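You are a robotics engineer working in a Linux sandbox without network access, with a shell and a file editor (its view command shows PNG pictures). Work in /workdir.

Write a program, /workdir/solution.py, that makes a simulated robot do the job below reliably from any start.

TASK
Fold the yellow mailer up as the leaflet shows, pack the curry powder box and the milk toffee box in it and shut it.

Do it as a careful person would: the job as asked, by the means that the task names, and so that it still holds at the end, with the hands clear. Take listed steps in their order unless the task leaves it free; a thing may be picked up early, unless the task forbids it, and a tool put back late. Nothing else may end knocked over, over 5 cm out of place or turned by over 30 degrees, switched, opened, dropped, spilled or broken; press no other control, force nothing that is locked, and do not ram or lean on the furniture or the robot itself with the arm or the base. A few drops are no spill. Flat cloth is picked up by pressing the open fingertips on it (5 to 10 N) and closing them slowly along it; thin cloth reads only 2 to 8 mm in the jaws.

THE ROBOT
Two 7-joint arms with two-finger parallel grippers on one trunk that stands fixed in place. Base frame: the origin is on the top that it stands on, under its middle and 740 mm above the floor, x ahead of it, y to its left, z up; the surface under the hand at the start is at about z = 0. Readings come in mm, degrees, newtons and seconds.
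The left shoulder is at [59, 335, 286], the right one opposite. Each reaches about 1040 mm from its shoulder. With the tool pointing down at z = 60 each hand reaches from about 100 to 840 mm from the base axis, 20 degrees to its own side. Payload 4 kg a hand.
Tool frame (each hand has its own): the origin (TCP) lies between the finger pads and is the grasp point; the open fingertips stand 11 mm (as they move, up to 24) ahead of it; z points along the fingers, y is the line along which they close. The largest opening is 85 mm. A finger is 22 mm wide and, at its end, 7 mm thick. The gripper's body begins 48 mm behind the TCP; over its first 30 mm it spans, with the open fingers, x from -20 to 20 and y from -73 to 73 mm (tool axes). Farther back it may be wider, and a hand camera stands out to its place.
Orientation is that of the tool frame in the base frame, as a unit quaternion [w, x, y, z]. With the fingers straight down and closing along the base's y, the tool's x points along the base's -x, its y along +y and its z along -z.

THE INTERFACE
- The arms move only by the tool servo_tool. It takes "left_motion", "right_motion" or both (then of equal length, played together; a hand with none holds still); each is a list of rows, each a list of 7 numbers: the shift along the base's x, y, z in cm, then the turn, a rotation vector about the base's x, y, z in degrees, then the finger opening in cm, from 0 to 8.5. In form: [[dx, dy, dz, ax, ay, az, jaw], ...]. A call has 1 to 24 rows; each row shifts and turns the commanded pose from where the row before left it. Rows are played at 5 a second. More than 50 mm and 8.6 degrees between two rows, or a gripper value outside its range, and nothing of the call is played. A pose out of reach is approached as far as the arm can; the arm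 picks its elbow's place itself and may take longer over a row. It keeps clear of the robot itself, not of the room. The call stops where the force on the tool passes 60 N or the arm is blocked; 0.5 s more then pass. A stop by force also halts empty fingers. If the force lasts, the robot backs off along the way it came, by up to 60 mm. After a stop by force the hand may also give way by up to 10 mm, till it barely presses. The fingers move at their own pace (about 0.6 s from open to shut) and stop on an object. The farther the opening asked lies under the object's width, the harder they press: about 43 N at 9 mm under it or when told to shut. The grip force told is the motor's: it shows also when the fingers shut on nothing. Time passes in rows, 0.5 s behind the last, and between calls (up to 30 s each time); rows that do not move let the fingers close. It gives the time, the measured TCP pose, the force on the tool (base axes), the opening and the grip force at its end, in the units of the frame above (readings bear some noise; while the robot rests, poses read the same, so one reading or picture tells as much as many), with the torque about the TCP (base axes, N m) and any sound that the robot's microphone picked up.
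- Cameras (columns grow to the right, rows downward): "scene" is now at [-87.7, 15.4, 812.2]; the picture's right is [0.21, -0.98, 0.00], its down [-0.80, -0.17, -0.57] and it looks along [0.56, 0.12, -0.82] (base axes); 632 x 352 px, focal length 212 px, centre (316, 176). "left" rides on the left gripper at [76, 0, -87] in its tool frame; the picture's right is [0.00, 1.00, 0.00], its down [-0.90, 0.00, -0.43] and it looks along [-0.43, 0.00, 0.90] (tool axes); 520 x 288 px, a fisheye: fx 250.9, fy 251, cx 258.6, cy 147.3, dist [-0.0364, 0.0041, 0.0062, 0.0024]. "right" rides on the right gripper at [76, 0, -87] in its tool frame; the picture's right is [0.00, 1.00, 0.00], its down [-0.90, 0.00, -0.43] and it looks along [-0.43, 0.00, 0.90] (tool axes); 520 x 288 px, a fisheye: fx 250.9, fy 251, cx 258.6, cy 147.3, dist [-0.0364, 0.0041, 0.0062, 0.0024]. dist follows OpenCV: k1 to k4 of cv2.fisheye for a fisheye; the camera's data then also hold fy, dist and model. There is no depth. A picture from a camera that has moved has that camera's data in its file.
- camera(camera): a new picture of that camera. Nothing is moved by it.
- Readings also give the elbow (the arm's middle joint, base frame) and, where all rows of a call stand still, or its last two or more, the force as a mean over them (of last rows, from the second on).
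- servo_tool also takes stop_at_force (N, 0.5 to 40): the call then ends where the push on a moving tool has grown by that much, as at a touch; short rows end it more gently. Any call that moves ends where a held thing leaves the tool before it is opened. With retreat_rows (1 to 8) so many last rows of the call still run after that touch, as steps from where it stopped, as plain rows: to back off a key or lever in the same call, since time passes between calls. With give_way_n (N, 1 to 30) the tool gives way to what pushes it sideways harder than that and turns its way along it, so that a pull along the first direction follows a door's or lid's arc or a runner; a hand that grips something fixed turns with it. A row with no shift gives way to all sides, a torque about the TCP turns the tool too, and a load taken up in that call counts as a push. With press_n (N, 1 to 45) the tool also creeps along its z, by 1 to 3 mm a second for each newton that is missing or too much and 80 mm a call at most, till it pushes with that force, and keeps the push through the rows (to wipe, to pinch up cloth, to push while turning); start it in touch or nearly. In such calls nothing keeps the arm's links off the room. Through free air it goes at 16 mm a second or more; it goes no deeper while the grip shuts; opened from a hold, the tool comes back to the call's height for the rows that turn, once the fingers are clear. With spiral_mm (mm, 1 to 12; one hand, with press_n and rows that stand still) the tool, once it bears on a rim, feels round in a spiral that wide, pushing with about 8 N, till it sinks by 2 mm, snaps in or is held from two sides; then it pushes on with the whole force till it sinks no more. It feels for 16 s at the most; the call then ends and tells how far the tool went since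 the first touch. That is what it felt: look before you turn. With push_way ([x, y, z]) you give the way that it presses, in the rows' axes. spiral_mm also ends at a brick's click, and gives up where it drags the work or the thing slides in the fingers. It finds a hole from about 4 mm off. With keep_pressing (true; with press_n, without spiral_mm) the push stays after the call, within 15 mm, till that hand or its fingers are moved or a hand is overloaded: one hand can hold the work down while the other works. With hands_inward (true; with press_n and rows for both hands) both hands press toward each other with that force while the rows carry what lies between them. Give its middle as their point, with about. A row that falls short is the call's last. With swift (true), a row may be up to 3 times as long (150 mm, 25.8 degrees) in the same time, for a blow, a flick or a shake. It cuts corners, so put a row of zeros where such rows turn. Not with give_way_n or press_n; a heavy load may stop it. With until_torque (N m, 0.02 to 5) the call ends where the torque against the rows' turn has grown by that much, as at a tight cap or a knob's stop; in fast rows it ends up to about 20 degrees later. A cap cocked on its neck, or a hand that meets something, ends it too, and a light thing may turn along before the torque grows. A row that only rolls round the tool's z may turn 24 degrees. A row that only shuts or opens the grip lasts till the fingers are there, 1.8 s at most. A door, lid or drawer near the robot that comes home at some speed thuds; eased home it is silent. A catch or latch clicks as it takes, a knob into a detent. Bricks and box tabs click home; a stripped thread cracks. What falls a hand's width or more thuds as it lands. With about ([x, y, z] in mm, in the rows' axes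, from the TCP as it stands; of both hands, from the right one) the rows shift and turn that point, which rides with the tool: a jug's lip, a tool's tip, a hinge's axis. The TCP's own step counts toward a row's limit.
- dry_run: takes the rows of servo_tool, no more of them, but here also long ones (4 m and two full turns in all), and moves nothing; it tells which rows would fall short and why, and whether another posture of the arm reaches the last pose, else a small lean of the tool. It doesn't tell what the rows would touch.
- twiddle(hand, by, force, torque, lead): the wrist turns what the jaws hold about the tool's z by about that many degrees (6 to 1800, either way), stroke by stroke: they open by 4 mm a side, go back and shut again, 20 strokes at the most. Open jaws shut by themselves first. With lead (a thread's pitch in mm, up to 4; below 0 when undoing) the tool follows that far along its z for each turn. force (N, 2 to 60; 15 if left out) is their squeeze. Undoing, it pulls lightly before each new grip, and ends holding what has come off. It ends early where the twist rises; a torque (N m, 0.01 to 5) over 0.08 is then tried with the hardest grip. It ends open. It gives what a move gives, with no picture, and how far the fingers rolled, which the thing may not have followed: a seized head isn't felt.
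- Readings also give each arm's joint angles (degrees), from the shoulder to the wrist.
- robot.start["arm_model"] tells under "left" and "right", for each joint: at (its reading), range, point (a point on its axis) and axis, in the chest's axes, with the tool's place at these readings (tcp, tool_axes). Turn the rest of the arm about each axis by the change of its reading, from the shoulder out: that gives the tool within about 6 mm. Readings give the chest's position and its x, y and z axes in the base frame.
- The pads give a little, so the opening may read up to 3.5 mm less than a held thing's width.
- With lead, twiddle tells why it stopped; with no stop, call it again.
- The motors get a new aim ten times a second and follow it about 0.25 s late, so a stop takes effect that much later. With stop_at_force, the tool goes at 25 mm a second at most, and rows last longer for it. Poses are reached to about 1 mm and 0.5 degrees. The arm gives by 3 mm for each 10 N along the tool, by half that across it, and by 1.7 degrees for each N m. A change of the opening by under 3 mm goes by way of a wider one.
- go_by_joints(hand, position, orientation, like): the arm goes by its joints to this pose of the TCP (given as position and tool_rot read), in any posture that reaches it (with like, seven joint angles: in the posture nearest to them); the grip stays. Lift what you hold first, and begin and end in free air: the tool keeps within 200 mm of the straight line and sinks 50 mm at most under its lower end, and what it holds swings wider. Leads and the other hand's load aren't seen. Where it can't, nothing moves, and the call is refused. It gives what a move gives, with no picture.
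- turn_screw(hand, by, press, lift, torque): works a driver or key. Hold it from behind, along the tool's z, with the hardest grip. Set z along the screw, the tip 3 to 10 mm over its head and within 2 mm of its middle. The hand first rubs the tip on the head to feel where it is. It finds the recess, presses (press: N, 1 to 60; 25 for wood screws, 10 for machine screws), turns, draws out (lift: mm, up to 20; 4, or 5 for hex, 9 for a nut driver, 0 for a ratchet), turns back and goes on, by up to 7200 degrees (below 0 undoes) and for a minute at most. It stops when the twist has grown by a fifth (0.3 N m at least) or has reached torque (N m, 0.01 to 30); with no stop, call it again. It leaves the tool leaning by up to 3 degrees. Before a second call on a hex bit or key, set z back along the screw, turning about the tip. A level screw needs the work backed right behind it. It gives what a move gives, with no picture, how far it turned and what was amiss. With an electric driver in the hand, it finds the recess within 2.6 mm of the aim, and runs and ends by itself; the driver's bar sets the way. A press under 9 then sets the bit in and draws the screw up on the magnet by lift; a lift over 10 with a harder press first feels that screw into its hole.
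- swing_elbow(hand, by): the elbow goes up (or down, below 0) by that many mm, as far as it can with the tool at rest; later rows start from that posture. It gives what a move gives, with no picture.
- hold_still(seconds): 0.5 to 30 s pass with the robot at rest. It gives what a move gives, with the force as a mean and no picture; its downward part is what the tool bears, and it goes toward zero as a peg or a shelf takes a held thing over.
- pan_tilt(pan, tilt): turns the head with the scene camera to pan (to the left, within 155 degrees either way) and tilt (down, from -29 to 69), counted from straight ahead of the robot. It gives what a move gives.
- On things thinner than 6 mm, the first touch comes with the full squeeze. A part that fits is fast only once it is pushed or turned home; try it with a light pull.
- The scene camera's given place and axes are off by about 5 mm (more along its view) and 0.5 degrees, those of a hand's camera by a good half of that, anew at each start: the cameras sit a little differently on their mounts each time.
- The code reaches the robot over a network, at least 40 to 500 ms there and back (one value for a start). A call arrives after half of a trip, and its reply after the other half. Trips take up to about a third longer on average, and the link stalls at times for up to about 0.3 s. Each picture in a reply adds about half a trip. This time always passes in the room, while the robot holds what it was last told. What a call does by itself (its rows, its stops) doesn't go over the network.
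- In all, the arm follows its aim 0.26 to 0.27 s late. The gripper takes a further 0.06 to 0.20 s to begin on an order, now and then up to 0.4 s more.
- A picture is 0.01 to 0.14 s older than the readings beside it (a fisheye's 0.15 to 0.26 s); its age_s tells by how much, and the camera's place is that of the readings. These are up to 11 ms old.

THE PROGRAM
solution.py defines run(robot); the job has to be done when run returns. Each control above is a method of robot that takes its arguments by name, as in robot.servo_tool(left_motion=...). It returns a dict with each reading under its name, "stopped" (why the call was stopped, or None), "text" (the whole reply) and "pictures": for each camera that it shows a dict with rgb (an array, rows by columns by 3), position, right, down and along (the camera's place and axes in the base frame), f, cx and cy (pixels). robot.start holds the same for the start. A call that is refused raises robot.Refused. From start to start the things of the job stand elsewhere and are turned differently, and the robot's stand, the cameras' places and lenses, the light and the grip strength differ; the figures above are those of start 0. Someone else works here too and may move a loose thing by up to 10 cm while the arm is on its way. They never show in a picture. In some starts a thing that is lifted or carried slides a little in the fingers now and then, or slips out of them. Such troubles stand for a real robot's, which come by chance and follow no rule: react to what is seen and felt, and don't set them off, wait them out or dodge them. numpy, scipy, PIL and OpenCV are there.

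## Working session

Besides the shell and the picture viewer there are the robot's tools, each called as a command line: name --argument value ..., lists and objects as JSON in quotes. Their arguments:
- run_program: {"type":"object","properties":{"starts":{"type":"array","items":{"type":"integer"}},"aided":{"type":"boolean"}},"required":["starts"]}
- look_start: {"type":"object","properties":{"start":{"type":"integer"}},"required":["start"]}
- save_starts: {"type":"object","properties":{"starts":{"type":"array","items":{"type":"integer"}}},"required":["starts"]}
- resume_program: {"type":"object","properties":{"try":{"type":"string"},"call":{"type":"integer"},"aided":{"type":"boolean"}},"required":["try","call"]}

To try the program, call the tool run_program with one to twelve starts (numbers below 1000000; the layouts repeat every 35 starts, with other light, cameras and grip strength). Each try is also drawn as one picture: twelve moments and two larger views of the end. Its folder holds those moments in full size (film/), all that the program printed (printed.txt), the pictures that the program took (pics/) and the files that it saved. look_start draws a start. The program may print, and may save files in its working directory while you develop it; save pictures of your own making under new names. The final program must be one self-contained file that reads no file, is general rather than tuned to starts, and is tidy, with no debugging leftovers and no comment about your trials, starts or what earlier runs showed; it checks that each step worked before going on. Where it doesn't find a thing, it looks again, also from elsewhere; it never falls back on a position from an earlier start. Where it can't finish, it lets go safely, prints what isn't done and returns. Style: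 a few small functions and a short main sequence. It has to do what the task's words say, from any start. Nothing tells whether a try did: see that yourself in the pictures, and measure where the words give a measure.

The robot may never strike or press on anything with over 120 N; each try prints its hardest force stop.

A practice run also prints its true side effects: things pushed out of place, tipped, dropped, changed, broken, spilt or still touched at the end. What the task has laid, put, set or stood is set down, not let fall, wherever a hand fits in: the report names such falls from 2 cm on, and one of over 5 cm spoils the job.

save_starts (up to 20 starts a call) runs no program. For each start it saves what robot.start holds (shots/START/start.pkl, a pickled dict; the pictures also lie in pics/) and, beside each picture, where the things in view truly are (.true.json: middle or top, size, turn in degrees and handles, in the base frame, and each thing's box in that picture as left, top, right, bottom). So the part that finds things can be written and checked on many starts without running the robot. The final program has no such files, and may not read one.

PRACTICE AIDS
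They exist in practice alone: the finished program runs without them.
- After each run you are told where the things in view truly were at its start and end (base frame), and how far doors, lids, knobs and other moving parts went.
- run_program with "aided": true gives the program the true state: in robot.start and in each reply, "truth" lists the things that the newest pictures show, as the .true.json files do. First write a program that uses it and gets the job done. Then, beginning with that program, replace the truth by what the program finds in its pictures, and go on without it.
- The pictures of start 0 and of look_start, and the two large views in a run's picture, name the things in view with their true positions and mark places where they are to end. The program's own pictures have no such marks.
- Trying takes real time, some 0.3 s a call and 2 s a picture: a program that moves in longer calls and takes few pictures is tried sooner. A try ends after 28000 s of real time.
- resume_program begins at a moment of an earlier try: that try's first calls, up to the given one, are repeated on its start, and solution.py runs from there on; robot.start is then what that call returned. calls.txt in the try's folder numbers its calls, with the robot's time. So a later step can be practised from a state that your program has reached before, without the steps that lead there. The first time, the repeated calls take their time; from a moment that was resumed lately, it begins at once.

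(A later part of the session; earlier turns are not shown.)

```bash
cd /workdir && cat src/p6_steps.py
```

```text
# ---------------------------------------------------------------- the folds
# Each step has a layout (its scenes, and the points that the card sweeps through) and a function that does it.


def swept(folds, *changes):
    return np.unique(np.concatenate([card_rim({**folds, **change}) for change in ({}, *changes)]).round(), axis=0)


def with_jaw(pose, jaw):
    """The pose with another opening and the TCP where it is."""
    tcp, R = tcp_of(pose)
    return np.r_[tcp + tip_ahead(jaw) * R[:, 2], pose[3:6], jaw]


def behind_wall(angle, toward):
    """y and z of a fingertip that pushes the front (toward -1) or back wall to this angle."""
    y, z = spun(vec(48, -8), angle) if angle < 150 else spun(vec(52, -5), angle)
    return toward * (51.5 + y), HALF + z


def base_hold(s, folds, x, y=-8, *changes):
    standing = np.concatenate([card_balls({**folds, **change}) for change in ({}, *changes)])
    return stroke(s, [at(x, y, 3)], ANY_WAY, (30, 30), 75, avoid=standing, presses=True)


def hold_down(hand, hold):
    """Pin the card to the table, then see where it has come to lie."""
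    hand.travel(hold[0] + 10 * UP)
    hand.move(hold[1] + 10 * UP, step=20)
    if not hand.touch(26):
        raise Trouble('the card was not felt under the fingers')
    for force in (15, 30):
        hand.pin(force)
    if hand.job.look(hand.other) > 40:
        raise Trouble('the mailer has moved')


def pinch_front(hand, pose):
    """Take the front wall between the fingers; pose is where they are with the wall upright."""
    astride = with_jaw(pose, 50) + at(0, -40 * np.cos(np.radians(hand.job.folds['front'])), 0)
    hand.travel(astride + 45 * UP)
    hand.move(astride, *[pose] * 3)
    hand.check_grip('the front wall')
    hand.busy, hand.job.folds['front'] = True, 88


def pry(hand, start, outward, force, radius, height):
    """Raise a flat flap on an arc: shut fingers push against its cut edge and lift it by friction."""
    hand.travel(start + 7 * UP)
    if hand.touch(11) or hand.force()[2] > 2:
        hand.shift(np.clip((hand.force()[2] - 4) / 4, -1.2, 2) * Z)
    else:
        hand.move(start)
    floor = hand.pose()[2]
    for _ in range(9):
        missing = force - hand.force() @ (outward - 0.4 * Z)
        if missing < force / 5:
            break
        hand.shift(-outward * np.clip(missing / 2.4, 0.7, 3.5))
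    else:
        raise Trouble('the edge of the card was not felt')
    for i in range(24):
        risen = hand.pose()[2] - floor
        angle = np.arcsin(min(1, (risen + 3) / radius)) * (i > 0)
        out, up = np.cos(angle) * outward + np.sin(angle) * Z, np.cos(angle) * Z - np.sin(angle) * outward
        if risen > height or i > 1 and hand.force() @ out < 1:
            break
        hand.shift(6 * up - out * np.clip((force - hand.force() @ out) / 3, -2, 3) * (i > 0))
    hand.shift(30 * outward + 7 * Z)
    if risen < 0.6 * height:
        raise Trouble('the edge of the card slipped off the fingers')


def front_layout(s, folds):
    edge = stroke(s, [at(25, -131, 1, camera=90), at(25, -90, 45, camera=90)], (0, 180))
    push = [at(25, -130, 6, 0, -20), at(25, -112, 8, 0, -20)]
    push += [at(25, *behind_wall(a, -1), 0, -20 if a < 60 else -10) for a in (35, 55, 80, 105, 125, 138, 148, 156, 164, 175)]
    wall = np.concatenate([card_balls({**folds, 'front': angle}, ['front']) for angle in (110, 130, 150)])
    hold = stroke(s, [at(-10, 22, 3, 0, 10)], ANY_WAY, (30, 30), 20, avoid=wall, presses=True)
    return [Scene(hold, [edge, stroke(s, push, (0, 180), (30, 10))])], swept(folds, {'front': 90})


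def fold_front(job, s, hand, hold, edge, push):
    hold_down(hand.other, hold)
    if job.folds['front'] < 20:
        pry(hand, edge[0], -Y, 16, 61.5, 40)
        job.folds['front'] = 29
    hand.travel(push[0])
    hand.move(*push[1:], *[push[-1]] * 20, step=10)
    hand.shift(vec(0, -30, 55))
    job.folds.update({'front': 86, ('front ear', 1): -35, ('front ear', -1): -35})


def lid_layout(s, folds):
    edge = stroke(s, [at(0, 284, 1, camera=90), at(0, 250, 90, camera=90)], (0, 180))
    scoop = [at(0, y, z, 0, 25, jaw=50) for y, z in ((257, 16), (239, 16), (223, 38), (199, 75), (162, 113))]
    pull = stroke(s, scoop + [at(0, 172, 105, 0, 25), at(0, 55, 172, 0, 5)], (0, 180), (10, 0))
    states = [{'back': 15, 'lid': 36}, {'back': 45, 'lid': 20}, {'back': 82, 'lid': 12}]
    return [Scene(base_hold(s, folds, 55, 8, states[2]), [edge, pull])], swept(folds, *states)


def lift_lid(job, s, hand, hold, edge, pull):
    """Get the lid's far edge between the fingers and pull it up, keeping it taut so that the back wall follows."""
    hold_down(hand.other, hold)
    if job.folds['back'] + job.folds['lid'] < 6:
        pry(hand, edge[0], Y, 12, 140, 85)
        job.folds['lid'] = 8
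    hand.travel(pull[0])
    hand.move(*pull[1:5], *[pull[5]] * 4, step=12)
    hand.check_grip('the lid')
    pose, hinge = pull[5].copy(), vec(51.5, HALF)
    radius, angle = norm(pose[1:3] - hinge), bearing(pose[1:3] - hinge)
    while angle < 88 and radius < 210:
        tension = -hand.force()[1:] @ heading(angle)
        radius += np.clip((10 - tension) / 3, -2, 4 if tension < 3 else 2)
        angle += 3 if tension < 6 else 6
        pose[1:3], pose[4] = hinge + radius * heading(angle), min(25, 98 - angle)
        hand.move(pose, step=8)
    hand.grip(30)
    hand.shift(vec(0, 20, 45))
    job.folds.update(back=34, lid=16)


def back_layout(s, folds):
    states = [{'back': angle} for angle in (60, 85, 115, 135, 150)]
    push = [at(35, y, z, 0, 25) for y, z in ((250, 14), (140, 14), (115, 20))]
    push += [at(35, *behind_wall(a, 1), 0, 25 if a < 100 else 15) for a in (55, 70, 90, 110, 125, 135, 143, 149, 156, 166)]
    hold = base_hold(s, folds, 138, -30, *states)
    return [Scene(hold, [stroke(s, push, (0, 90, 180), (30, 10))])], swept(folds, *states)


def fold_back(job, s, hand, hold, push):
    hold_down(hand.other, hold)
    hand.travel(push[0])
    hand.move(push[1], step=25)
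    hand.move(*push[2:], *[push[-1]] * 20, step=10)
    hand.move(push[6], push[3], push[3] + at(0, 60, 20))
    job.folds.update(back=77, lid=16)


def ear_layout(ear, folds):
    name, s = ear
    if name == 'front ear':
        path = [at(122, -108, 22, 0, -25), at(122, -62, 20, 0, -25), at(117, -41, 18, 0, -25), at(105, -26, 20, 0, -20),
                at(91, -23, 28, 0, -12), at(75, -27, 36), at(60, -37, 36)]
        push = stroke(s, np.array(path) + at(0, 0, 0, camera=270), give=(10, 0), avoid=card_balls(folds, LID))
    else:
        behind = np.interp(folds['back'], (60, 85), (102, 84)) - min(0, folds[ear] + 10) * 0.7
        path = [at(x, behind, 25, 31, -6, 55) for x in (155, 130)]
        path += [at(124, 68, 25, 30, -16, 50), at(112, 42, 25, 20, -21, 25), at(92, 28, 25, 5, -22),
                 at(70, 32, 25, 0, -23), at(57, 48, 25, 0, -24)]
        push = stroke(s, np.array(path) + at(0, 0, 0, camera=270), give=(10, 5), avoid=card_balls(folds, LID) + (0, 0, 0, 3))
    return [Scene(base_hold(s, folds, -35), [push])], swept(folds, {'back': 55}, {'back': 90})


def push_ear(hand, s, path):
    """Push an ear round; where its corner catches on the floor, lift it over with the finger's friction."""
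    for _ in range(3):
        if not hand.move(*path, step=10, stop_at_force=9) or s * hand.pose()[0] < 68:
            return
        hand.shift(vec(-4 * s, -2, 9))
        path = path[s * path[:, 0] < s * hand.pose()[0]]
        path[:, 2] = min(45, hand.pose()[2])
    raise Trouble('the ear jammed')


def fold_ear(job, ear, hand, hold, push):
    hold_down(hand.other, hold)
    hand.travel(push[0])
    push_ear(hand, ear[1], push[1:])
    hand.shift(vec(0, 20 if ear[0] == 'front ear' else -15, 0))
    hand.shift(vec(10 * ear[1], 0, 55))
    job.folds[ear] = 80


def on_flap(outer, inner):
    """The pose of a pinch on the inner wall of side +1, with the walls' directions at these angles to the table."""
    x, z = (88.3, HALF) + 61.1 * heading(outer) + 6.6 * heading(0.38 * outer + 0.62 * inner) \
        + (28 - 0.6 * min(15, outer)) * heading(inner)
    return at(x, -5, z, 90 - inner, 0, 270)


def side_layout(s, folds):
    edge = stroke(s, [at(233, -25, 1), at(207, -25, 48)], (0, 180))
    scoop = [at(x, -5, z, 25, 0, 270, 50) for x, z in ((212, 16), (186, 16), (167, 34))]
    lift = [on_flap(a, np.interp(a, (3, 45, 87), (65, 80, 100))) for a in (3, 15, 30, 45, 60, 72, 80, 87)]
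    states = [{('outer', s): angle, ('inner', s): 25} for angle in (10, 45, 90)]
    return [Scene(base_hold(s, folds, -35), [edge, stroke(s, scoop + lift)])], swept(folds, *states)


def raise_side(job, s, hand, hold, edge, lift):
    hold_down(hand.other, hold)
    if job.folds['inner', s] < 9:
        pry(hand, edge[0], s * X, 8, 63, 46)
        job.folds['inner', s] = 13
    hand.travel(lift[0])
    hand.move(*lift[1:3], step=10)
    hand.grip(0, 4)
    hand.check_grip('the side flap')
    hand.move(*lift[3:], lift[-3], step=10)
    hand.grip(30)
    hand.shift(40 * Z)
    job.folds.update({('outer', s): 42, ('inner', s): 18})


def straddling(x, z, jaw, lean):
    """The pose astride side +1 that has the tip of the inner finger at x and z."""
    dx, dz = (jaw / 2 + 3.5) * heading(-lean)
    return at(x + dx, -3, z + dz, lean, -6, 270, jaw)


def locked(folds, s):
    return folds['outer', s] > 80 and folds['top', s] + folds['inner', s] > 165


def roll_layout(s, folds):
    outer = min(45, folds['outer', s])
    x, _, z = on_panel({**folds, ('outer', 1): outer, ('top', 1): 0, ('inner', 1): 18}, ('inner', 1), 215, 0)
    under = [(x + 20, z - 24), (88.3, HALF) + 97 * heading(outer + 10), (135, 87)]
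    over = [straddling(x, z, 55, min(25, z - 25)) for x, z in (*under, (108, 98), (72, 107), (58, 98), (51, 83))]
    if folds['top', s] + folds['inner', s] > 60:  # the inner wall has curled over, so the outer finger stands the wall up
        over = [straddling(x, z, 85, 25) for x, z in ((68, 135), (68, 82), (40, 82), (14, 82))]
    over += [straddling(*p) for p in ((50, 72, 50, 25), (52, 62, 42, 20), (53, 52, 38, 14), (56, 44, 35, 7), (62, 35, 29, 0))]
    lock = [at(80, 10, 33, 0, -20, 270, 32), *(at(x, 26, 28, 0, -37, 270, jaw) for x, jaw in ((80, 32), (83, 22), (85, 14)))]
    strokes = [stroke(s, over), stroke(s, lock)]
    points = swept(folds, {('outer', s): 90})
    if locked(folds, -s):
        return [Scene(base_hold(s, folds, -35), strokes)], points
    return [Scene(ear_grip(s, folds, 'back'), strokes), Scene(ear_grip(s, folds, 'front'), [])], points


def ear_grip(s, folds, wall):
    """The stroke that takes the far ear of the front or back wall by its end, and turns the wall upright with it."""
    toward = 1 if wall == 'back' else -1
    poses = []
    for angle in np.linspace(folds[wall], 90, 4):
        y, z = spun(vec(2, 40), angle)
        poses.append(at(-85, toward * (51.5 + y), HALF + z, 0, -3, 270))
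    astride = with_jaw(poses[0], 36) + at(-6, 0, 0)
    return stroke(s, [astride + 65 * UP, astride, *poses])


def stand_wall(hand, grip):
    hand.travel(grip[0])
    hand.move(grip[1], with_jaw(grip[2], 15) + (grip[1] - grip[2]) * at(0.3, 0, 0), *[grip[2]] * 4, step=15)
    hand.check_grip('the ear')
    hand.move(*grip[3:], step=4)


def brace(job, hand, back_grip, front_grip):
    """Get both walls upright, or their ears would stand too high, and hold the box down by the back wall's far ear."""
    if job.folds['front'] < 83:
        stand_wall(hand, front_grip)
        job.folds['front'] = 86
        job.let_go()
    stand_wall(hand, back_grip)
    hand.pin(18)
    job.folds['back'] = 88
    job.look(hand.other)
    if min(job.folds['front'], job.folds['back']) < 78:
        raise Trouble('the walls did not come upright')


def roll_side(job, s, hand, hold, over, lock, front_grip=None):
    """Roll the inner wall over the ears, then squeeze the double wall and press on it till the tab drops in."""
    outer = job.folds['outer', s]
    if front_grip is None:
        hold_down(hand.other, hold)
    else:
        brace(job, hand.other, hold, front_grip)
    if job.folds['outer', s] < outer - 10:
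        raise Trouble('the side wall has sunk back')
    hand.travel(over[0])
    hand.move(*over[1:3], step=15)
    job.folds.update({('outer', s): 51, ('top', s): 30, ('inner', s): 75})
    if hand.move(*over[3:], step=8, stop_at_force=25):
        raise Trouble('the inner wall jammed')
    hand.move(*lock)
    hand.grip(4)
    hand.grip(12)
    hand.touch(20, 8)
    for turn_number, jaw in enumerate((12, 3, 11, 3, 11, 7, 13, 3, 8, 14, 3, 11)):
        hand.press(25 + turn_number, jaw, 6)
        if 'click' in job.reading['text']:
            break
    hand.shift(5 * Z)
    hand.grip(24)
    hand.shift(vec(0, -40, 70))
    job.folds.update({('outer', s): 90, ('top', s): 82, ('inner', s): 97, ('front ear', s): 90, ('back ear', s): 90})


def on_panel(folds, name, x, y, z=0):
    """Where a point of the flat blank is with these folds."""
    R, shift = panel_frames(folds)[name]
    return R @ vec(x, y, z) + shift


def front_hold(s, folds):
    return stroke(s, [at(-45, -51.5, 40, -15)], (0, 180), (20, 0), avoid=card_balls(folds, LID))


def wing_layout(s, folds):
    path = [at(*on_panel({**folds, ('wing', 1): angle}, ('wing', 1), 110, 140, -12), *20 * heading(90 - angle),
               np.clip(90 - angle, -75, 30)) for angle in (-20, 10, 35, 60, 85, 110, 135, 155, 168)]
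    push = stroke(s, path, (-30, 0, 30), (10, 5), avoid=card_balls(folds, LID[:2]))
    return [Scene(front_hold(s, folds), [push])], swept(folds)


def bend_wing(job, s, hand, hold, push):
    pinch_front(hand.other, hold[0])
    job.look(hand)
    hand.travel(push[0])
    hand.move(*push[1:], step=10)
    hand.grip(0, 15)
    hand.move(*push[-2:2:-1], step=10)
    hand.shift(vec(15 * s, 0, 80))
    job.folds['wing', s] = 88


def tuck_layout(s, folds):
    def pinch(lid, tuck, grip):
        state = {**folds, 'lid': lid, 'tuck': tuck}
        R = panel_frames(state)['tuck'][0] @ turn(90 * X) @ grip
        return pose_of(on_panel(state, 'tuck', 0, 237) - tip_ahead(0) * R[:, 2], R, 0)

    rest, swung = folds['lid'], 60 - folds['back']
    states = [*np.linspace((rest, folds['tuck']), (swung, 95), 7), (swung + 15, 75), (rest - 5, 55)]
    grips = [(aside, camera) for aside in (-30, -15, 0, 15, 30) for camera in (0, 180)]
    ways = np.array([[pinch(*state, turn(aside * Y) @ turn(camera * Z)) for state in states] for aside, camera in grips])
    ways[..., 5] = np.unwrap(ways[..., 5], period=360)
    bend = Stroke(ways, [aside ** 2 / 10 for aside, _ in grips])
    return [Scene(front_hold(s, folds), [bend])], swept(folds, {'lid': swung})


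def bend_tuck(job, s, hand, hold, bend):
    pinch_front(hand.other, hold[0])
    job.look(hand)
    hand.travel(with_jaw(backed(bend[0], 45), 40))
    hand.move(with_jaw(bend[0], 40), *[bend[0]] * 4)
    hand.check_grip('the tuck flap')
    hand.move(*bend[1:], step=10)
    hand.grip(30)
    hand.move(backed(hand.target(), 50))
    job.folds.update(tuck=53, lid=job.folds['lid'] - 10)


def over_ridge(back, rise, tuck, on_lid, on_tuck, loose=0):
    """The pose with one fingertip on the lid and one on the tuck flap, so far from their crease."""
    state = dict.fromkeys(CREASES, 0.0) | {'back': back, 'lid': 180 - rise - back, 'tuck': tuck}
    rear, front = on_panel(state, 'lid', 0, 212 - on_lid, -HALF - loose), on_panel(state, 'tuck', 0, 212 + on_tuck, -HALF)
    return at(*(rear + front) / 2, 0, -bearing((rear - front)[1:]), 0, norm(rear - front))


# While the lid comes down: its rise, the tuck flap's fold, and how far from their crease the fingers are on each.
SHUTTING = vec((7, 95, 58, 8), (14, 103, 58, 20), (20, 111, 57, 30), (26, 119, 55, 36), (32, 124, 52, 38),
               (39, 124, 46, 38), (50, 118, 36, 39), (65, 100, 24, 40), (78, 80, 14, 42))
GIVES_WAY = at(0, 3, 0)  # the box does so under the fingers


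def shut_layout(s, folds):
    rise = 180 - folds['back'] - folds['lid']
    tuck, on_lid, on_tuck = (np.interp(rise, SHUTTING[:, 0], column) for column in SHUTTING.T[1:])
    path = [over_ridge(folds['back'], rise, min(tuck, folds['tuck'] + 10), min(on_lid, 30), on_tuck, 8),
            over_ridge(folds['back'], rise, tuck, on_lid, on_tuck)]
    path += [over_ridge(90, *key) + GIVES_WAY for key in SHUTTING[::-1] if key[0] < rise - 3]
    close = stroke(s, [backed(path[0], 45)] + path, (0, 180), (10, 0))
    stop = stroke(s, [at(0, 66, 14, 0, 30)], ANY_WAY, (40, 20), avoid=card_balls(folds))
    nudge = stroke(s, [at(x, -16, 90, 0, -15) for x in (35, -35)], ANY_WAY, (10, 5), avoid=card_balls(folds))
    return [Scene(stop, [close, press_stroke(s, 65)] + [nudge] * bool(rise > 72))], swept(folds)


def nudge_goods(hand, above):
    """Drag each good to the back of the box under a fingertip, so that the tuck flap finds room."""
    hand.travel(above[0])
    for pose in above:
        hand.move(pose, pose - 60 * UP, step=20)
        hand.touch(16)
        hand.press(4, rows=2)
        hand.move(hand.target() + at(0, 16, 0), step=3, press_n=4, push_way=DOWN)
        hand.shift(10 * Z)
        hand.move(pose, step=20)


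def shut_lid(job, s, hand, stop, close, press, nudge=None):
    """With one hand behind the box, bring the lid down with one finger while the other keeps the tuck flap folded."""
    hand.other.travel(stop[0] + at(0, 20, 10))
    hand.other.move(stop[0] - at(0, 3, 0), step=5)
    hand.other.busy = True
    if nudge is not None:
        nudge_goods(hand, nudge)
    job.look(hand)
    hand.travel(close[0])
    job.folds.update(back=90, lid=90, tuck=88)
    if hand.move(*close[1:], step=8, stop_at_force=15):
        raise Trouble('the lid jammed')
    hand.touch(10, 10)
    hand.grip(hand.jaw, 24)
    hand.shift(30 * Z)
    press_lid(job, s, hand, press)


def press_stroke(s, height):
    return stroke(s, [at(0, -25, z) for z in (height + 20, 55)], ANY_WAY, (20, 20))


def press_layout(s, folds):
    return [Scene(None, [press_stroke(s, on_panel(folds, 'lid', 0, 190)[2])])], swept(folds)


def press_lid(job, s, hand, press):
    hand.travel(press[0])
    hand.touch(press[0, 2] - press[1, 2], 12)
    hand.grip(0, 24)
    hand.shift(30 * Z)
    job.folds.update(back=90, lid=90)
```

```bash
cd /workdir && cat src/p7_job.py src/p8_main.py; cat src/dev.py
```

```text
# ---------------------------------------------------------------- the goods

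CONTENTS = np.array([(x, y, 8, 20) for x in range(-60, 61, 24) for y in (-26, 0, 26)])  # as balls


def round_good(place):
    """Points that cover a good lying at place."""
    return placed(place, [(x, y, 0) for x in (-44, 0, 44) for y in (-26, 26)])


def pick_stroke(good, place, card, upright):
    """The ways to take a good lying at place, in the base frame; askew or leaning ones cost more."""
    options = [(turned, askew, lean, aside) for turned in (0, 180)
               for askew in ((0,) if upright else range(-24, 25, 8))
               for lean in ((0,) if upright else range(-50, 51, 10)) for aside in ((0,) if upright else (-6, 0, 6))]
    poses = [at(0, 0, 2 + 5 * upright + abs(lean) / 6 + abs(aside) / 2, *spun(vec(lean, aside), askew), turned + askew, good.width)
             for turned, askew, lean, aside in options]
    ways = [[with_jaw(pose, 85), with_jaw(pose, 85) + 70 * UP] for pose in poses]
    cost = [askew ** 2 / 3 + lean ** 2 / 15 + aside ** 2 * 3 for _, askew, lean, aside in options]
    return Stroke(placed(place, ways), cost, card)


def best_pick(job, good, place, upright=False, hands=HANDS):
    """The cost, the hand and the pose, in the base frame, of the best way to take a good lying at place."""
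    ways = pick_stroke(good, place, placed(job.place, card_balls(job.folds)), upright)
    options = [(ways.best(job.room, hand, ORIGIN, PARKED[OTHER[hand]]), hand) for hand in hands]
    (cost, _, way, _), hand = min(options, key=lambda option: option[0][0])
    return cost, job.hands[hand], with_jaw(way[0], good.width)


def holds_good(hand, good):
    return abs(hand.read('opening') - good.width) < 6


def pick_up(job, good, upright=False):
    """Take a good and lift it just off the table. Gives the hand and its pose, in the base frame, at the grasp."""
    for _ in range(5):
        cost, hand, pose = best_pick(job, good, job.goods[good], upright)
        if cost > TOO_TIGHT:
            raise Trouble(f'the {good.name} is out of reach')
        hand.travel(placed(inverse(job.place), with_jaw(pose, 85) + 70 * UP))
        if job.find_good(good, hand) > 15:
            continue
        pose = best_pick(job, good, job.goods[good], upright, [hand.name])[2]
        local = placed(inverse(job.place), pose)
        hand.travel(with_jaw(local, 85) + 30 * UP)
        hand.move(with_jaw(local, 85), step=10, stop_at_force=10)
        if hand.pose()[2] < with_jaw(local, 85)[2] + 3:
            hand.grip(good.width - 12, 5)
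            hand.shift(12 * Z)
            if holds_good(hand, good):
                hand.loaded = True
                return hand, pose
            hand.touch(12)
            hand.grip(85)
        hand.shift(50 * Z)
    raise Trouble(f'the {good.name} could not be picked up')


def release(hand, good, depth):
    """Open the fingers a little and draw them up."""
    hand.grip(good.width + 7, 4)
    hand.loaded = False
    hand.shift(depth * Z)


def check_held(job, hand, good):
    if not holds_good(hand, good):
        hand.loaded = False
        job.goods[good] = hand.measured()[[0, 1, 5]]
        hand.shift(40 * Z)
        job.find_good(good, hand)
        raise Trouble(f'the {good.name} slipped out of the fingers')


def free_spots(job, hand, good, pose, zone):
    """A few poses, in the base frame, in which the hand can set a good down clear of the zone, the card and other goods."""
    room, spots = job.room, GROUND[::3, ::3].reshape(-1, 3)
    spots = spots[np.minimum(lookup(room.inside, spots), lookup(room.from_footprints, spots)) > 65]
    others = [round_good(place) for other, place in job.goods.items() if other != good]
    taken = np.concatenate([zone, placed(job.place, card_rim(job.folds)), *others])
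    apart = cKDTree(taken[:, :2]).query(spots[:, :2])[0]
    turned = placed(np.arange(-180, 180, 30)[:, None] * Z, with_jaw(pose, 85) * (0, 0, 1, 1, 1, 1, 1))
    there = turned[:, None] + np.pad(spots, ((0, 0), (0, 4)))
    upright = [there * (1, 1, 1, 0, 0, 1, 1) + at(0, 0, 0, camera=camera) for camera in (0, 180)]
    cost = norm(spots[:, :2] - pose[:2]) / 3 + np.maximum(0, 150 - spots[:, 0]) / 2 + np.maximum(0, norm(spots) - 680)
    cost += np.maximum(0, 170 - apart) + shortage(apart - 85)
    cost = cost + np.abs(wrap(turned[:, 5:6] - pose[5])) / 6 + shortage(clearance(room, hand.name, there)[1] - 15)
    cost += shortage(np.max([clearance(room, name, poses)[1] for name in HANDS for poses in upright], 0) - 15)
    for _ in range(4):
        few = np.argsort(cost.ravel())[:200]
        ways = Stroke(there.reshape(-1, 1, 7)[few] + [70 * UP, 0 * UP], cost.ravel()[few], placed(job.place, card_balls(job.folds)))
        best = ways.best(room, hand.name, ORIGIN, PARKED[hand.other.name])[2][1]
        yield with_jaw(best, good.width)
        cost += 500 * (norm(spots[:, :2] - best[:2]) < 120)


def put_aside(job, good, zone):
    """Move a good to a spot clear of the zone, where a hand can take it straight from above."""
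    hand, pose = pick_up(job, good)
    for there in free_spots(job, hand, good, pose, zone):
        if hand.try_to_go(np.r_[there[:6], hand.jaw] + 25 * UP):
            break
        hand.shift(max(0, 75 - hand.pose()[2]) * Z)
    else:
        raise Trouble(f'there is no free place for the {good.name}')
    check_held(job, hand, good)
    hand.touch(31, 4)
    job.goods[good] = there[[0, 1, 5]]
    release(hand, good, 45)


def pack_layout(good, folds):
    """The goods lie side by side, clear of where the wings come down; the hand leans to keep off the side wall."""
    lower = stroke(good.side, [at(35, 1, z, -15, 0, 270, good.width) for z in (92, 16)])
    return [Scene(None, [lower])], swept(folds)


def lower_into_box(hand, floor):
    """Lower a held good to the floor; where one end meets a wall, move away from that and try again."""
    for _ in range(6):
        hand.touch(hand.pose()[2] - floor + 6, 3)
        if hand.pose()[2] < floor + 12:
            return True
        torque = placed((0, 0, -hand.job.place[2]), hand.read('ft_torque'))
        hand.shift(8 * Z)
        hand.shift(-3 * np.sign(torque[0]) * Y)
    return False


def pack_good(job, good, hand, place):
    """Set a good down across the box and against its back, so that the tuck flap finds room."""
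    hand = pick_up(job, good, upright=True)[0]
    hand.travel(np.r_[place[0, :6], hand.jaw])
    check_held(job, hand, good)
    if not lower_into_box(hand, place[1, 2]):
        raise Trouble(f'the {good.name} did not go into the box')
    hand.move(hand.target() + at(0, 0, 1.5), hand.target() + at(0, 6, 1.5), step=3)
    job.goods[good] = hand.measured()[[0, 1, 5]]
    release(hand, good, 85)
    job.view(hand)
    job.find_good(good, hand)
    if (np.abs(placed(inverse(job.place), job.goods[good])[:2]) > (65, 20)).any():
        raise Trouble(f'the {good.name} is not in the box')
    del job.goods[good]
    job.packed = True


# ---------------------------------------------------------------- the job

Step = namedtuple('Step', 'name layout act parts')
EARS = [(name, s) for name in ('front ear', 'back ear') for s in SIDES]


def next_step(folds, goods):
    """The first step of the leaflet that is still to do, with the parts that need it."""
    def wall_down(wall):
        return folds[wall] < 55 and max(folds[f'{wall} ear', s] for s in SIDES) < 45

    loose, rise = [s for s in SIDES if not locked(folds, s)], 180 - folds['back'] - folds['lid']
    steps = (
        Step('folding the front wall', front_layout, fold_front, SIDES if wall_down('front') else ()),
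        Step('lifting the lid', lid_layout, lift_lid, SIDES if folds['back'] < 22 else ()),
        Step('folding the back wall', back_layout, fold_back, SIDES if wall_down('back') else ()),
        Step('folding an ear', ear_layout, fold_ear, [ear for ear in EARS if folds[ear] < 70 and folds['outer', ear[1]] < 15]),
        Step('locking a side', roll_layout, roll_side, [s for s in loose if folds['outer', s] >= 15]),
        Step('raising a side', side_layout, raise_side, loose),
        Step('packing', pack_layout, pack_good, list(goods)[:1]),
        Step('bending a wing', wing_layout, bend_wing, [s for s in SIDES if folds['wing', s] < 80 and rise > 65]),
        Step('bending the tuck flap', tuck_layout, bend_tuck, SIDES if folds['tuck'] < 35 and rise > 65 else ()),
        Step('shutting the lid', shut_layout, shut_lid, [1] if rise > 25 else ()),
        Step('pressing the lid home', press_layout, press_lid, [1] if rise > 6 else ()))
    return next((step for step in steps if step.parts), None)


class Job:
    """The robot, and what is known of the room, the mailer and the goods."""

    def __init__(self, robot):
        self.robot, self.reading = robot, robot.start
        self.place, self.folds, self.goods = ORIGIN, dict.fromkeys(CREASES, 0.0), {}
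        self.packed = False  # something lies in the box
        everywhere = np.ones(GROUND.shape[:2], bool)
        self.room = Room(everywhere, TALL * everywhere)
        self.hands, self.eyes = {name: Hand(self, name) for name in HANDS}, Eyes()

    def picture(self, camera):
        taken = with_colours(self.robot.camera(camera=camera)['pictures'][camera], camera)
        balls = [hand.balls() for hand in self.hands.values()]
        if self.packed:
            balls.append(placed(self.place, CONTENTS))
        return with_robot(mounted(taken, self.eyes.mounts), np.concatenate(balls))

    def look_round(self):
        pictures = []
        for pan in (-55, 55, 0):
            self.robot.pan_tilt(pan=pan, tilt=58)
            pictures.append(self.picture('scene'))
        return pictures + [self.picture(hand) for hand in HANDS]

    def nearest_hand(self):
        return min(self.hands.values(), key=lambda hand: norm(SHOULDER[hand.name][:2] - self.place[:2]))

    def survey(self):
        """Map the room and find the mailer and the goods."""
        pictures = [self.picture('scene')]
        self.park()
        pictures += self.look_round()
        self.place = search(pictures, np.zeros(3 + len(CREASES)), 2000)[:3]
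        self.room = map_room(pictures, placed(self.place, card_points(self.folds)))
        self.look(self.nearest_hand())
        pictures = [mounted(picture, self.eyes.mounts) for picture in pictures]
        self.goods = {good: self.hunt(good, pictures) for good in GOODS}
        self.room = map_room(pictures, np.concatenate([placed(self.place, card_points(self.folds)), *map(round_good, self.goods.values())]))

    def hunt(self, good, pictures):
        """Find a good anywhere on the table; if the pictures don't show it, look again with the arms elsewhere."""
        bearings = []
        for hand in (None, *self.hands.values(), *self.hands.values()):
            if hand:
                self.view(hand, bearings, 270)
                bearings.append(hand.pose()[5])
                pictures = self.look_round()
            scores, places = map(np.array, zip(*(locate_good(good, picture, vec(400, 0), 800) for picture in pictures)))
            scores *= lookup(self.room.inside, places) > -20
            votes = (norm(places[:, None, :2] - places[:, :2]) < 50) @ scores ** 2 + scores / 100
            if votes.max() > 0.25:
                return places[votes.argmax()]
        raise Trouble(f'the {good.name} was not found')

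    def find_good(self, good, hand):
        """Look for a good with a hand's camera, else all round. Gives how far it is from where it was thought to be."""
        expected = self.goods[good]
        score, self.goods[good] = locate_good(good, self.picture(hand.name), expected, 250)
        if score > 0.5:
            return norm(self.goods[good][:2] - expected[:2])
        self.park()
        self.goods[good] = self.hunt(good, self.look_round())
        return np.inf

    def view(self, hand, unlike=(), height=195):
        """Bring a hand's camera over the mailer, if possible at another bearing than these."""
        if not hand.other.busy:  # the mailer may have shifted, so stay above all of it
            height = max(height, card_rim(self.folds)[:, 2].max() + 22)
        ways = stroke(1, [at(0, 0, 0, 0, -15, jaw=85)], ANY_WAY, (40, 30))
        x, _, z = tool_axes(ways.ways[:, 0])
        poses = ways.ways[:, 0] + np.pad(vec(0, 10, 20) + (height - 20) * z / z[:, 2:], ((0, 0), (0, 4)))
        cost = ways.cost + view_cost(self.folds, poses[:, :3] + 76 * x - 98 * z)
        cost += sum(4 * np.maximum(0, 110 - np.abs(wrap(poses[:, 5] - other))) for other in unlike)
        if not hand.other.busy:
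            hand.other.park()
        views = Stroke(poses[:, None], cost, card_balls(self.folds))
        hand.travel(views.best(self.room, hand.name, self.place, hand.other.balls())[2][0])

    def look(self, hand):
        """See where the mailer lies and how it is folded. Doubts and surprises call for more views."""
        expected, pictures, bearings = np.r_[self.place, list(self.folds.values())], [], []
        least = 1 if hand.other.busy else 3 if hand.name not in self.eyes.tried else 2 if self.folds['front'] > 10 else 1
        for count in range(1, 6):
            self.view(hand, bearings)
            bearings.append(hand.pose()[5])
            pictures += [self.picture(camera) for camera in (hand.name, 'scene')[:1 if pictures else 2]]
            if count < least:
                continue
            fit = self.eyes.find(pictures, expected, thorough=not hand.other.busy)
            surprise = np.abs(fit.state - expected)[3:].max() > 20
            if fit.share() > GOOD_SHARE - 0.04 * (count - 1) - 0.1 * hand.other.busy and not (surprise and count == 1):
                break
            if fit.share() > 0.4:
                self.place = fit.state[:3]
            else:
                pictures = []
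        else:
            raise Trouble('the mailer was not recognised')
        self.eyes.learn(fit)
        self.eyes.tried |= {hand.name} if count >= 3 else set()
        self.place, self.folds = fit.state[:3], dict(zip(CREASES, fit.state[3:]))
        return norm(fit.state[:2] - expected[:2]) + 2 * abs(fit.state[2] - expected[2])

    def park(self):
        for hand in self.hands.values():
            hand.park()

    def drag(self, hand, hold, start, goal):
        """Drag the flat blank under two fingertips."""
        start, goal = placed(inverse(self.place), placed([start, goal], hold))
        lead = (goal - start) * FLAT_SLIP / 2
        hand.travel(start - lead + 14 * UP)
        hand.touch(30)
        hand.press(12, rows=2)
        hand.move(goal + lead + (hand.pose()[2] - goal[2]) * UP, step=10, press_n=12, push_way=DOWN)

    def slide(self, path):
        """Move the mailer along the first part of path, as far as one hold allows."""
        flat, turning = self.folds['front'] <= 50, abs(path[1, 2] - path[0, 2]) > 4
        holds = mover(self.folds, turning)
        if flat:
            path = path[:max(2, (np.abs(path[:5, 2] - path[0, 2]).cumsum() < 9).sum())]
        cost = np.array([[holds.own_cost(self.room, hand, place)[0] for place in path] for hand in HANDS])
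        cost = np.maximum.accumulate(cost, 1)[:, 1:] - 100 * np.arange(len(path) - 1)[:, None]
        index, last, way = np.unravel_index(cost.argmin(), cost.shape)
        hand, hold, path = self.hands[HANDS[index]], holds.ways[way, 0], path[:last + 2]
        if flat:
            self.drag(hand, hold, path[0], path[-1])
        else:
            pinch_front(hand, hold)
            hand.move(*placed(inverse(self.place), placed(path[1:], hold)), step=5 if self.packed else 20)
            hand.grip(50)
        self.place, hand.busy = path[-1], False
        hand.shift(50 * Z)
        self.look(hand)

    def clear_goods(self, zone):
        for good, place in list(self.goods.items()):
            if norm(zone[:, :2] - place[:2]).min() < 80:
                put_aside(self, good, zone)

    def workers(self, step):
        """The hands that may do a step. A good to be packed is first brought to where one can take it from above."""
        if step.act is not pack_good:
            return HANDS
        good = step.parts[0]
        if best_pick(self, good, self.goods[good], upright=True)[0] > 200:
            put_aside(self, good, placed(self.place, card_rim(self.folds)))
        return [best_pick(self, good, self.goods[good], upright=True)[1].name]

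    def settle(self, step, failed_at):
        """Bring the mailer to where a part of the step can be worked on. Gives that part, the hand and its poses."""
        layouts = {part: step.layout(part, self.folds) for part in step.parts}
        _, goal, part, worker = find_station(self.room, self.place, self.folds, layouts, self.workers(step), failed_at)
        points = layouts[part][1]

        def judge(place):
            cost, ways = arrange(self.room, step.layout(part, self.folds)[0], worker, place)
            return cost + shortage(card_slack(self.room, place[None], points)[0]), ways

        best, ways = judge(goal)
        needed = placed(goal, np.r_[points, np.concatenate(ways)[:, :3]])
        for _ in range(25):
            off = norm(goal[:2] - self.place[:2]) + 2 * abs(wrap(goal[2] - self.place[2]))
            cost, ways = judge(self.place)
            if off < 15 or off < 45 and cost < best + MOVE_COST:
                self.clear_goods(needed)
                return part, self.hands[worker], ways
            path, rim = find_path(self.room, self.place, goal, self.folds), card_rim(self.folds)
            self.clear_goods(np.concatenate([needed, *(placed(place, rim[rim[:, 2] < 30]) for place in path)]))
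            self.slide(path)
        raise Trouble('the mailer would not move to where there is room')

    def let_go(self):
        """Take the hands off the card; a good that is still held is set down beside the box."""
        for hand in self.hands.values():
            if hand.loaded:
                self.put_back(hand)
            hand.let_go()

    def put_back(self, hand):
        good = min(self.goods, key=lambda good: abs(good.width - hand.read('opening')))
        pose = best_pick(self, good, self.goods[good], hands=[hand.name])[2]
        hand.shift(max(0, 90 - hand.pose()[2]) * Z)
        hand.go(np.r_[pose[:6], hand.jaw] + 30 * UP)
        hand.touch(36, 4)
        release(hand, good, 45)

    def attempt(self, step, failed_at):
        """Do a step on one of its parts, and look at the outcome."""
        hand = self.nearest_hand()
        try:
            part, hand, ways = self.settle(step, failed_at)
            if hand.name not in self.eyes.tried:
                self.look(hand)
            step.act(self, part, hand, *ways)
        except (Trouble, self.robot.Refused) as trouble:
            print(f'{step.name}: {trouble}')
        self.let_go()
        self.look(hand)

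    def work(self):
        """Go through the steps; one that is not seen to have worked is done again, if need be at another place."""
        failed_at = {}
        while step := next_step(self.folds, self.goods):
            failures = failed_at.setdefault((step.name, *step.parts), [])
            if len(failures) == 5:
                raise Trouble(f'{step.name} did not work')
            self.attempt(step, failures)
            failures.append(self.place)


def run(robot):
    job = Job(robot)
    try:
        job.survey()
        job.work()
    except (Trouble, robot.Refused) as trouble:
        print('Not finished:', trouble)
    try:
        job.let_go()
        job.park()
    except (Trouble, robot.Refused) as trouble:
        print('The hands are not parked:', trouble)


# ================================================================ DEV ONLY
import pickle, sys, time, traceback, builtins
np.set_printoptions(precision=0, suppress=True, linewidth=200)
_log = open('log.txt', 'w')
def print(*a): _log.write(' '.join(' '.join(map(str, a)).split()).replace('[ ', '[').replace('. ', ' ').replace('.]', ']') + '\n'); _log.flush()
TN = {'front wall': 'front', 'back wall': 'back', 'lid': 'lid', 'tuck flap': 'tuck'}
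for _s, _w in ((1, 'right'), (-1, 'left')):
    TN.update({f'{_w} {a}': (b, _s) for a, b in (('front ear', 'front ear'), ('back ear', 'back ear'), ('outer wall', 'outer'), ('wall top', 'top'), ('inner wall', 'inner'), ('lid wing', 'wing'))})
def short(k): return {'front': 'F', 'back': 'B', 'lid': 'L', 'tuck': 'T'}[k] if isinstance(k, str) else ''.join(w[0] for w in k[0].split()) + '+-'[k[1] < 0]
class Spy:
    def __init__(s, r):
        s.r = r; s.start = r.start; s.n = 0; s.T = {}; s.shown = {}; s.job = None; s.seen = {}; s.note(r.start); s.lastm = None; s.pics = []; s.looked = {}
    def note(s, r):
        if 'truth' not in r: return
        s.seen = {t['name']: t for t in r.get('truth', [])}; s.T.update(s.seen)
    def tfolds(s, seen=None):
        return {TN[n[14:]]: t['now'] for n, t in (s.seen if seen is None else seen).items() if n[14:] in TN and n.startswith('yellow') and 'now' in t}
    def tplace(s, n='yellow mailer'):
        m = s.T[n]; return vec(*m['centre'][:2], m['yaw'])
    def __getattr__(s, name):
        f = getattr(s.r, name)
        if not callable(f) or name == 'Refused': return f
        def call(**kw):
            try: r = f(**kw)
            except s.r.Refused as e: print('   refused', name, str(e)[:80]); raise
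            s.n += 1; s.note(r)
            if name == 'dry_run' and 'short' in r['text']: print('   dry:', r['text'][:110])
            if name in ('camera', 'dry_run'): return r
            fr = sys._getframe(1); names = []
            while fr and len(names) < 8: names.append(fr.f_code.co_name); fr = fr.f_back
            names = [n for n in names if n not in ('move', 'shift', '<lambda>', 'call', 'swing', 'follow', 'go', 'try_to_go')]
            j = s.job; old = j.reading; j.reading = r
            o = f"{s.n} {names[0]}"
            for h in HANDS:
                if h + '_motion' in kw or kw.get('hand') == h:
                    H = j.hands[h]; jw = H.jaw; H.jaw = min(85, float(H.read('opening'))); p = H.pose(); H.jaw = jw
                    o += f" {h[0].upper()}{p[:3]}" + (f"{np.r_[p[3:5], wrap(p[5])]}" if names[0] == 'travel' else f" f{H.force()}") + (f" j{p[6]:.1f}" if .5 < p[6] < 84 else '')
            if 'leant' in r['text']: o += ' elb' + str([vec(*r[h + '_elbow']) for h in HANDS])
            j.reading = old; ch = ''
            for k, v in s.tfolds().items():
                if abs(v - s.shown.get(k, 0)) > 2: s.shown[k] = v; ch += f' {short(k)}={v:.0f}'
            m = s.seen.get('yellow mailer')
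            if m:
                e = placed(inverse(j.place), vec(*m['centre'])); e = np.r_[e[:2], wrap(m['yaw'] - j.place[2]), m['tilt']]
                if s.lastm is None or np.abs(e - s.lastm).max() > 1.6: ch += f' m{e}'; s.lastm = e
            if ch or names[0] not in ('travel', 'park', 'grip', 'pry', 'lift_lid', 'press', 'raise_elbow') or VERBOSE or 'stopped in' in r['text'] and 'limit' in r['text']: print(o, '|' + ch)
            for l in r['text'].split('\n'):
                if l.strip() and not l.startswith(('time:', 'left_', 'right_', 'chest', 'head pan', 'left joints', 'right joints', 'stops so far', 'hardest')) and 'as much as was asked' not in l and 'touch' not in l[:40] and 'left the tool' not in l and name != 'swing_elbow': print('   >>', l[:150])
            return r
        return call
VERBOSE, STOP, FAILS = False, 99, 2
def pack_pic(p): return {k: v for k, v in dict(p, rgb=cv2.imencode('.png', p['rgb'])[1], **dict(zip(('position', 'right', 'down', 'along'), p['given']))).items() if k not in ('red', 'yellow', 'bright', 'chroma', 'open_chroma', 'hidden', 'against')}
_picture, _look, _find, _survey, _learn = Job.picture, Job.look, Job.find_good, Job.survey, Eyes.learn
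def picture(job, camera):
    p = _picture(job, camera); spy = job.robot; spy.looked.update(spy.seen)
    spy.pics.append(dict(pack_pic(p), balls={h: H.balls() for h, H in job.hands.items()}, poses={h: H.measured() for h, H in job.hands.items()})); return p
def learn(eyes, fit): eyes.last = fit; _learn(eyes, fit)
def look(job, hand):
    spy = job.robot; spy.pics, spy.looked = [], {}; before = dict(place=job.place, folds=dict(job.folds)); t = time.process_time(); aided = 'yellow mailer' in spy.T
    try: out = _look(job, hand)
    finally: pickle.dump(dict(before, pics=spy.pics, tplace=spy.tplace() if aided else job.place, tfolds=spy.tfolds(spy.looked) if aided else job.folds, tilt=spy.T['yellow mailer']['tilt'] if aided else 0), open(f'look{spy.n:04d}.pkl', 'wb'))
    tf = spy.tfolds(spy.looked); e = placed(inverse(job.place), spy.tplace() * (1, 1, 0)) + (0, 0, wrap(spy.tplace()[2] - job.place[2])) if aided else ORIGIN; spy.lastm = np.r_[e, 0]
    wrong = ' '.join(f'!{short(k)}={v:.0f}' for (k, u), fixed in zip(job.folds.items(), settled(job.eyes.last.state)) for v in [tf.get(k, u)] if abs(v - u) > (5 if isinstance(k, str) else 15 if fixed else 10))
    print(spy.n, 'LOOK', job.place, ' '.join(f'{short(k)}={v:.0f}' for k, v in job.folds.items() if abs(v) > 5), '| v%d s%.2f %ds e(%.1f,%.1f,%.1f)' % (sum(p['camera'] != 'scene' for p in spy.pics), job.eyes.last.share(), time.process_time() - t, *e), wrong, '!PLACE' * int(norm(e[:2]) > 3 or abs(e[2]) > 1.5))
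    return out
def find_good(job, good, hand):
    spy = job.robot; spy.pics = []; d = _find(job, good, hand); t = spy.tplace(good.name) if good.name in spy.T else job.goods[good]
    pickle.dump(dict(pics={hand.name: spy.pics[0]}, good=good.name, tplace=t), open(f'good{spy.n:03d}.pkl', 'wb'))
    print(spy.n, 'GOOD', good.name[:5], job.goods[good], 'M', placed(inverse(job.place), job.goods[good])[:2], 'moved %.0f' % d, 'e(%.1f,%.1f)' % tuple(placed(inverse(t), job.goods[good])[:2])); return d
def survey(job):
    _survey(job); print('SURVEY', job.place, *job.goods.values(), *[job.robot.tplace(g.name) for g in GOODS if g.name in job.robot.T])
Job.picture, Job.look, Job.find_good, Job.survey, Eyes.learn = picture, look, find_good, survey, learn
_settle = Job.settle
def settle(job, step, failed_at):
    if len(failed_at) >= FAILS or step.name == STOP: raise SystemExit
    save(job); t = time.process_time(); out = _settle(job, step, failed_at); save(job)
    print(f'{job.robot.n} AT', step.name.split()[0][:4], step.name.split()[-1], job.place, out[0] if not isinstance(out[0], Good) else '', out[1].name, *[w[0][3:6] for w in out[2]], f't={job.reading["time"]:.0f} cpu={time.process_time()-t:.0f}'); return out
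def save(job):
    pickle.dump(dict(n=job.robot.n, place=job.place, folds=job.folds, goods={g.name: p for g, p in job.goods.items()}, room=(job.room.table, job.room.heights), jaws={h: H.jaw for h, H in job.hands.items()}, T=job.robot.T, mounts=(job.eyes.mounts, job.eyes.certainty, job.eyes.tried)), open(f'state{job.robot.n:03d}.pkl', 'wb'))
Job.settle = settle
_init, _run = Job.__init__, run
def init(job, robot):
    _init(job, robot); robot.job = job
    if RESUME:
        S = pickle.load(open(RESUME, 'rb')); robot.n = S['n']; robot.T = {**S['T'], **robot.T}
        job.place, job.folds, job.room = S['place'], S['folds'], Room(*S['room']); job.goods = {g: S['goods'][g.name] for g in GOODS if g.name in S['goods']}; robot.shown = dict(job.folds); job.packed = len(job.goods) < 2
        if S['mounts'] is not None: job.eyes.mounts, job.eyes.certainty, job.eyes.tried = S['mounts']
        for h, H in job.hands.items(): H.jaw = S['jaws'][h]
        job.survey = lambda: None
Job.__init__ = init
def run(robot):
    try: _run(Spy(robot))
    except SystemExit: pass
    except Exception: _log.write(traceback.format_exc()); _log.flush()
    print('END cpu', round(time.process_time()))
```

```bash
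cd /workdir && ls runs | tail -60 | tr '\n' ' '; echo; for r in $(ls -d runs/*_start15 runs/*_start19); do echo $r $(wc -l < $r/log.txt 2>/dev/null); done; cat sm.sh lg.sh; cat v/st.py; cat v/rt.py
```

```text
074_start12 074_start19 074_start24 074_start25 074_start3 075_start12 076_start12 077_start12 077_start19 077_start24 077_start25 078_start3 079_start19 079_start24 079_start25 079_start4 080_start1 080_start10 080_start11 080_start13 080_start15 080_start18 080_start2 080_start22 080_start31 080_start32 080_start5 080_start7 081_start0 081_start1 081_start12 081_start24 081_start25 081_start3 081_start4 082_start0 082_start1 082_start10 082_start12 082_start13 082_start15 082_start18 082_start24 082_start25 082_start4 082_start5 082_start7 083_start13 084_start0 084_start10 084_start12 084_start13 084_start18 084_start22 084_start24 084_start32 084_start4 084_start5 084_start7 084_start8 
runs/003_start15
runs/064_start19
runs/065_start19 16
runs/074_start19 173
runs/077_start19 343
runs/079_start19 518
runs/080_start15 5
runs/082_start15 58
# summary of a log
grep -E "^===|AT |^[a-zA-Z]|>>|dry:" runs/$1/log.txt | cut -c1-${2:-150}
# lg.sh run from to [width]
awk -v a=$2 -v b=$3 '{n=$1+0; if(n>0) c=n; if(c>=a && c<=b) print}' runs/$1/log.txt | grep -v " pry " | cut -c1-${4:-120}
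import sys; sys.path.insert(0,'..')
import pickle,glob,time,numpy as np, builtins as b
from solution import *
run=sys.argv[1]; fs=sorted(glob.glob(f'../runs/{run}/state*'),key=lambda f:int(f.split('state')[1][:-4])); last=None
for f in fs:
    S=pickle.load(open(f,'rb')); goods={g:S['goods'][g.name] for g in GOODS if g.name in S['goods']}
    step=next_step(S['folds'],goods)
    if step is None or (step.name,*step.parts)==last: continue
    last=(step.name,*step.parts); room=Room(*S['room']); t=time.time()
    try: st=find_station(room,S['place'],S['folds'],{p:step.layout(p,S['folds']) for p in step.parts},HANDS,[])
    except Trouble as e: b.print(S['n'],step.name,e); continue
    c=arrange(room,step.layout(st.part,S['folds'])[0],st.worker,st.place)[0]
    b.print(S['n'],step.name,S['place'],'->',st.place,'%.0f own %.0f'%(st.cost,c),st.part if not isinstance(st.part,Good) else '',st.worker,'%.0fs'%(time.time()-t),flush=True)
import sys; sys.path.insert(0,'..')
import pickle,glob,time,numpy as np, builtins as b
import solution as so
from solution import *
class J: pass
def mk(run,n):
    S=pickle.load(open(f'../runs/{run}/state{n:03d}.pkl','rb')); j=J(); j.room=Room(*S['room']); j.place=S['place']; j.folds=S['folds']; j.goods={g:S['goods'][g.name] for g in GOODS if g.name in S['goods']}
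    j.hands={}
    for h in HANDS:
        H=Hand.__new__(Hand); H.job=j; H.name=h; H.loaded=False; H.busy=False; H.balls=lambda h=h: PARKED[h]; j.hands[h]=H
    return j
if __name__=='__main__':
    j=mk(sys.argv[1],int(sys.argv[2])); good=list(j.goods)[0]
    cost,hand,pose=best_pick(j,good,j.goods[good],True); hand.loaded=True
    c,ways=arrange(j.room,pack_layout(good,j.folds)[0],hand.name,j.place)
    start=pose+12*UP; start[6]=good.width-12; goal=placed(j.place,ways[0][0]); goal[6]=start[6]
    joints=posture(hand.name,start[None])[0]; b.print(start,goal,c,joints,posture(hand.name,goal[None]))
    sl=hand.route_slacks(330)
    for m in (20,35,50):
        knots,short=find_route(hand.name,joints,np.array([start,goal]),sl,m); b.print(short); b.print(knots)
        way=np.concatenate([np.linspace(a,c,6) for a,c in zip(knots,knots[1:])])[None]
        ce=balls_on(hand.name,*limbs(hand.name,way),np.full((18,1),start[6])); b.print(ce[0,:,0].T); b.print(sl(ce)[:,0])bash: runs/003_start15/log.txt: No such file or directory
bash: runs/064_start19/log.txt: No such file or directory
```

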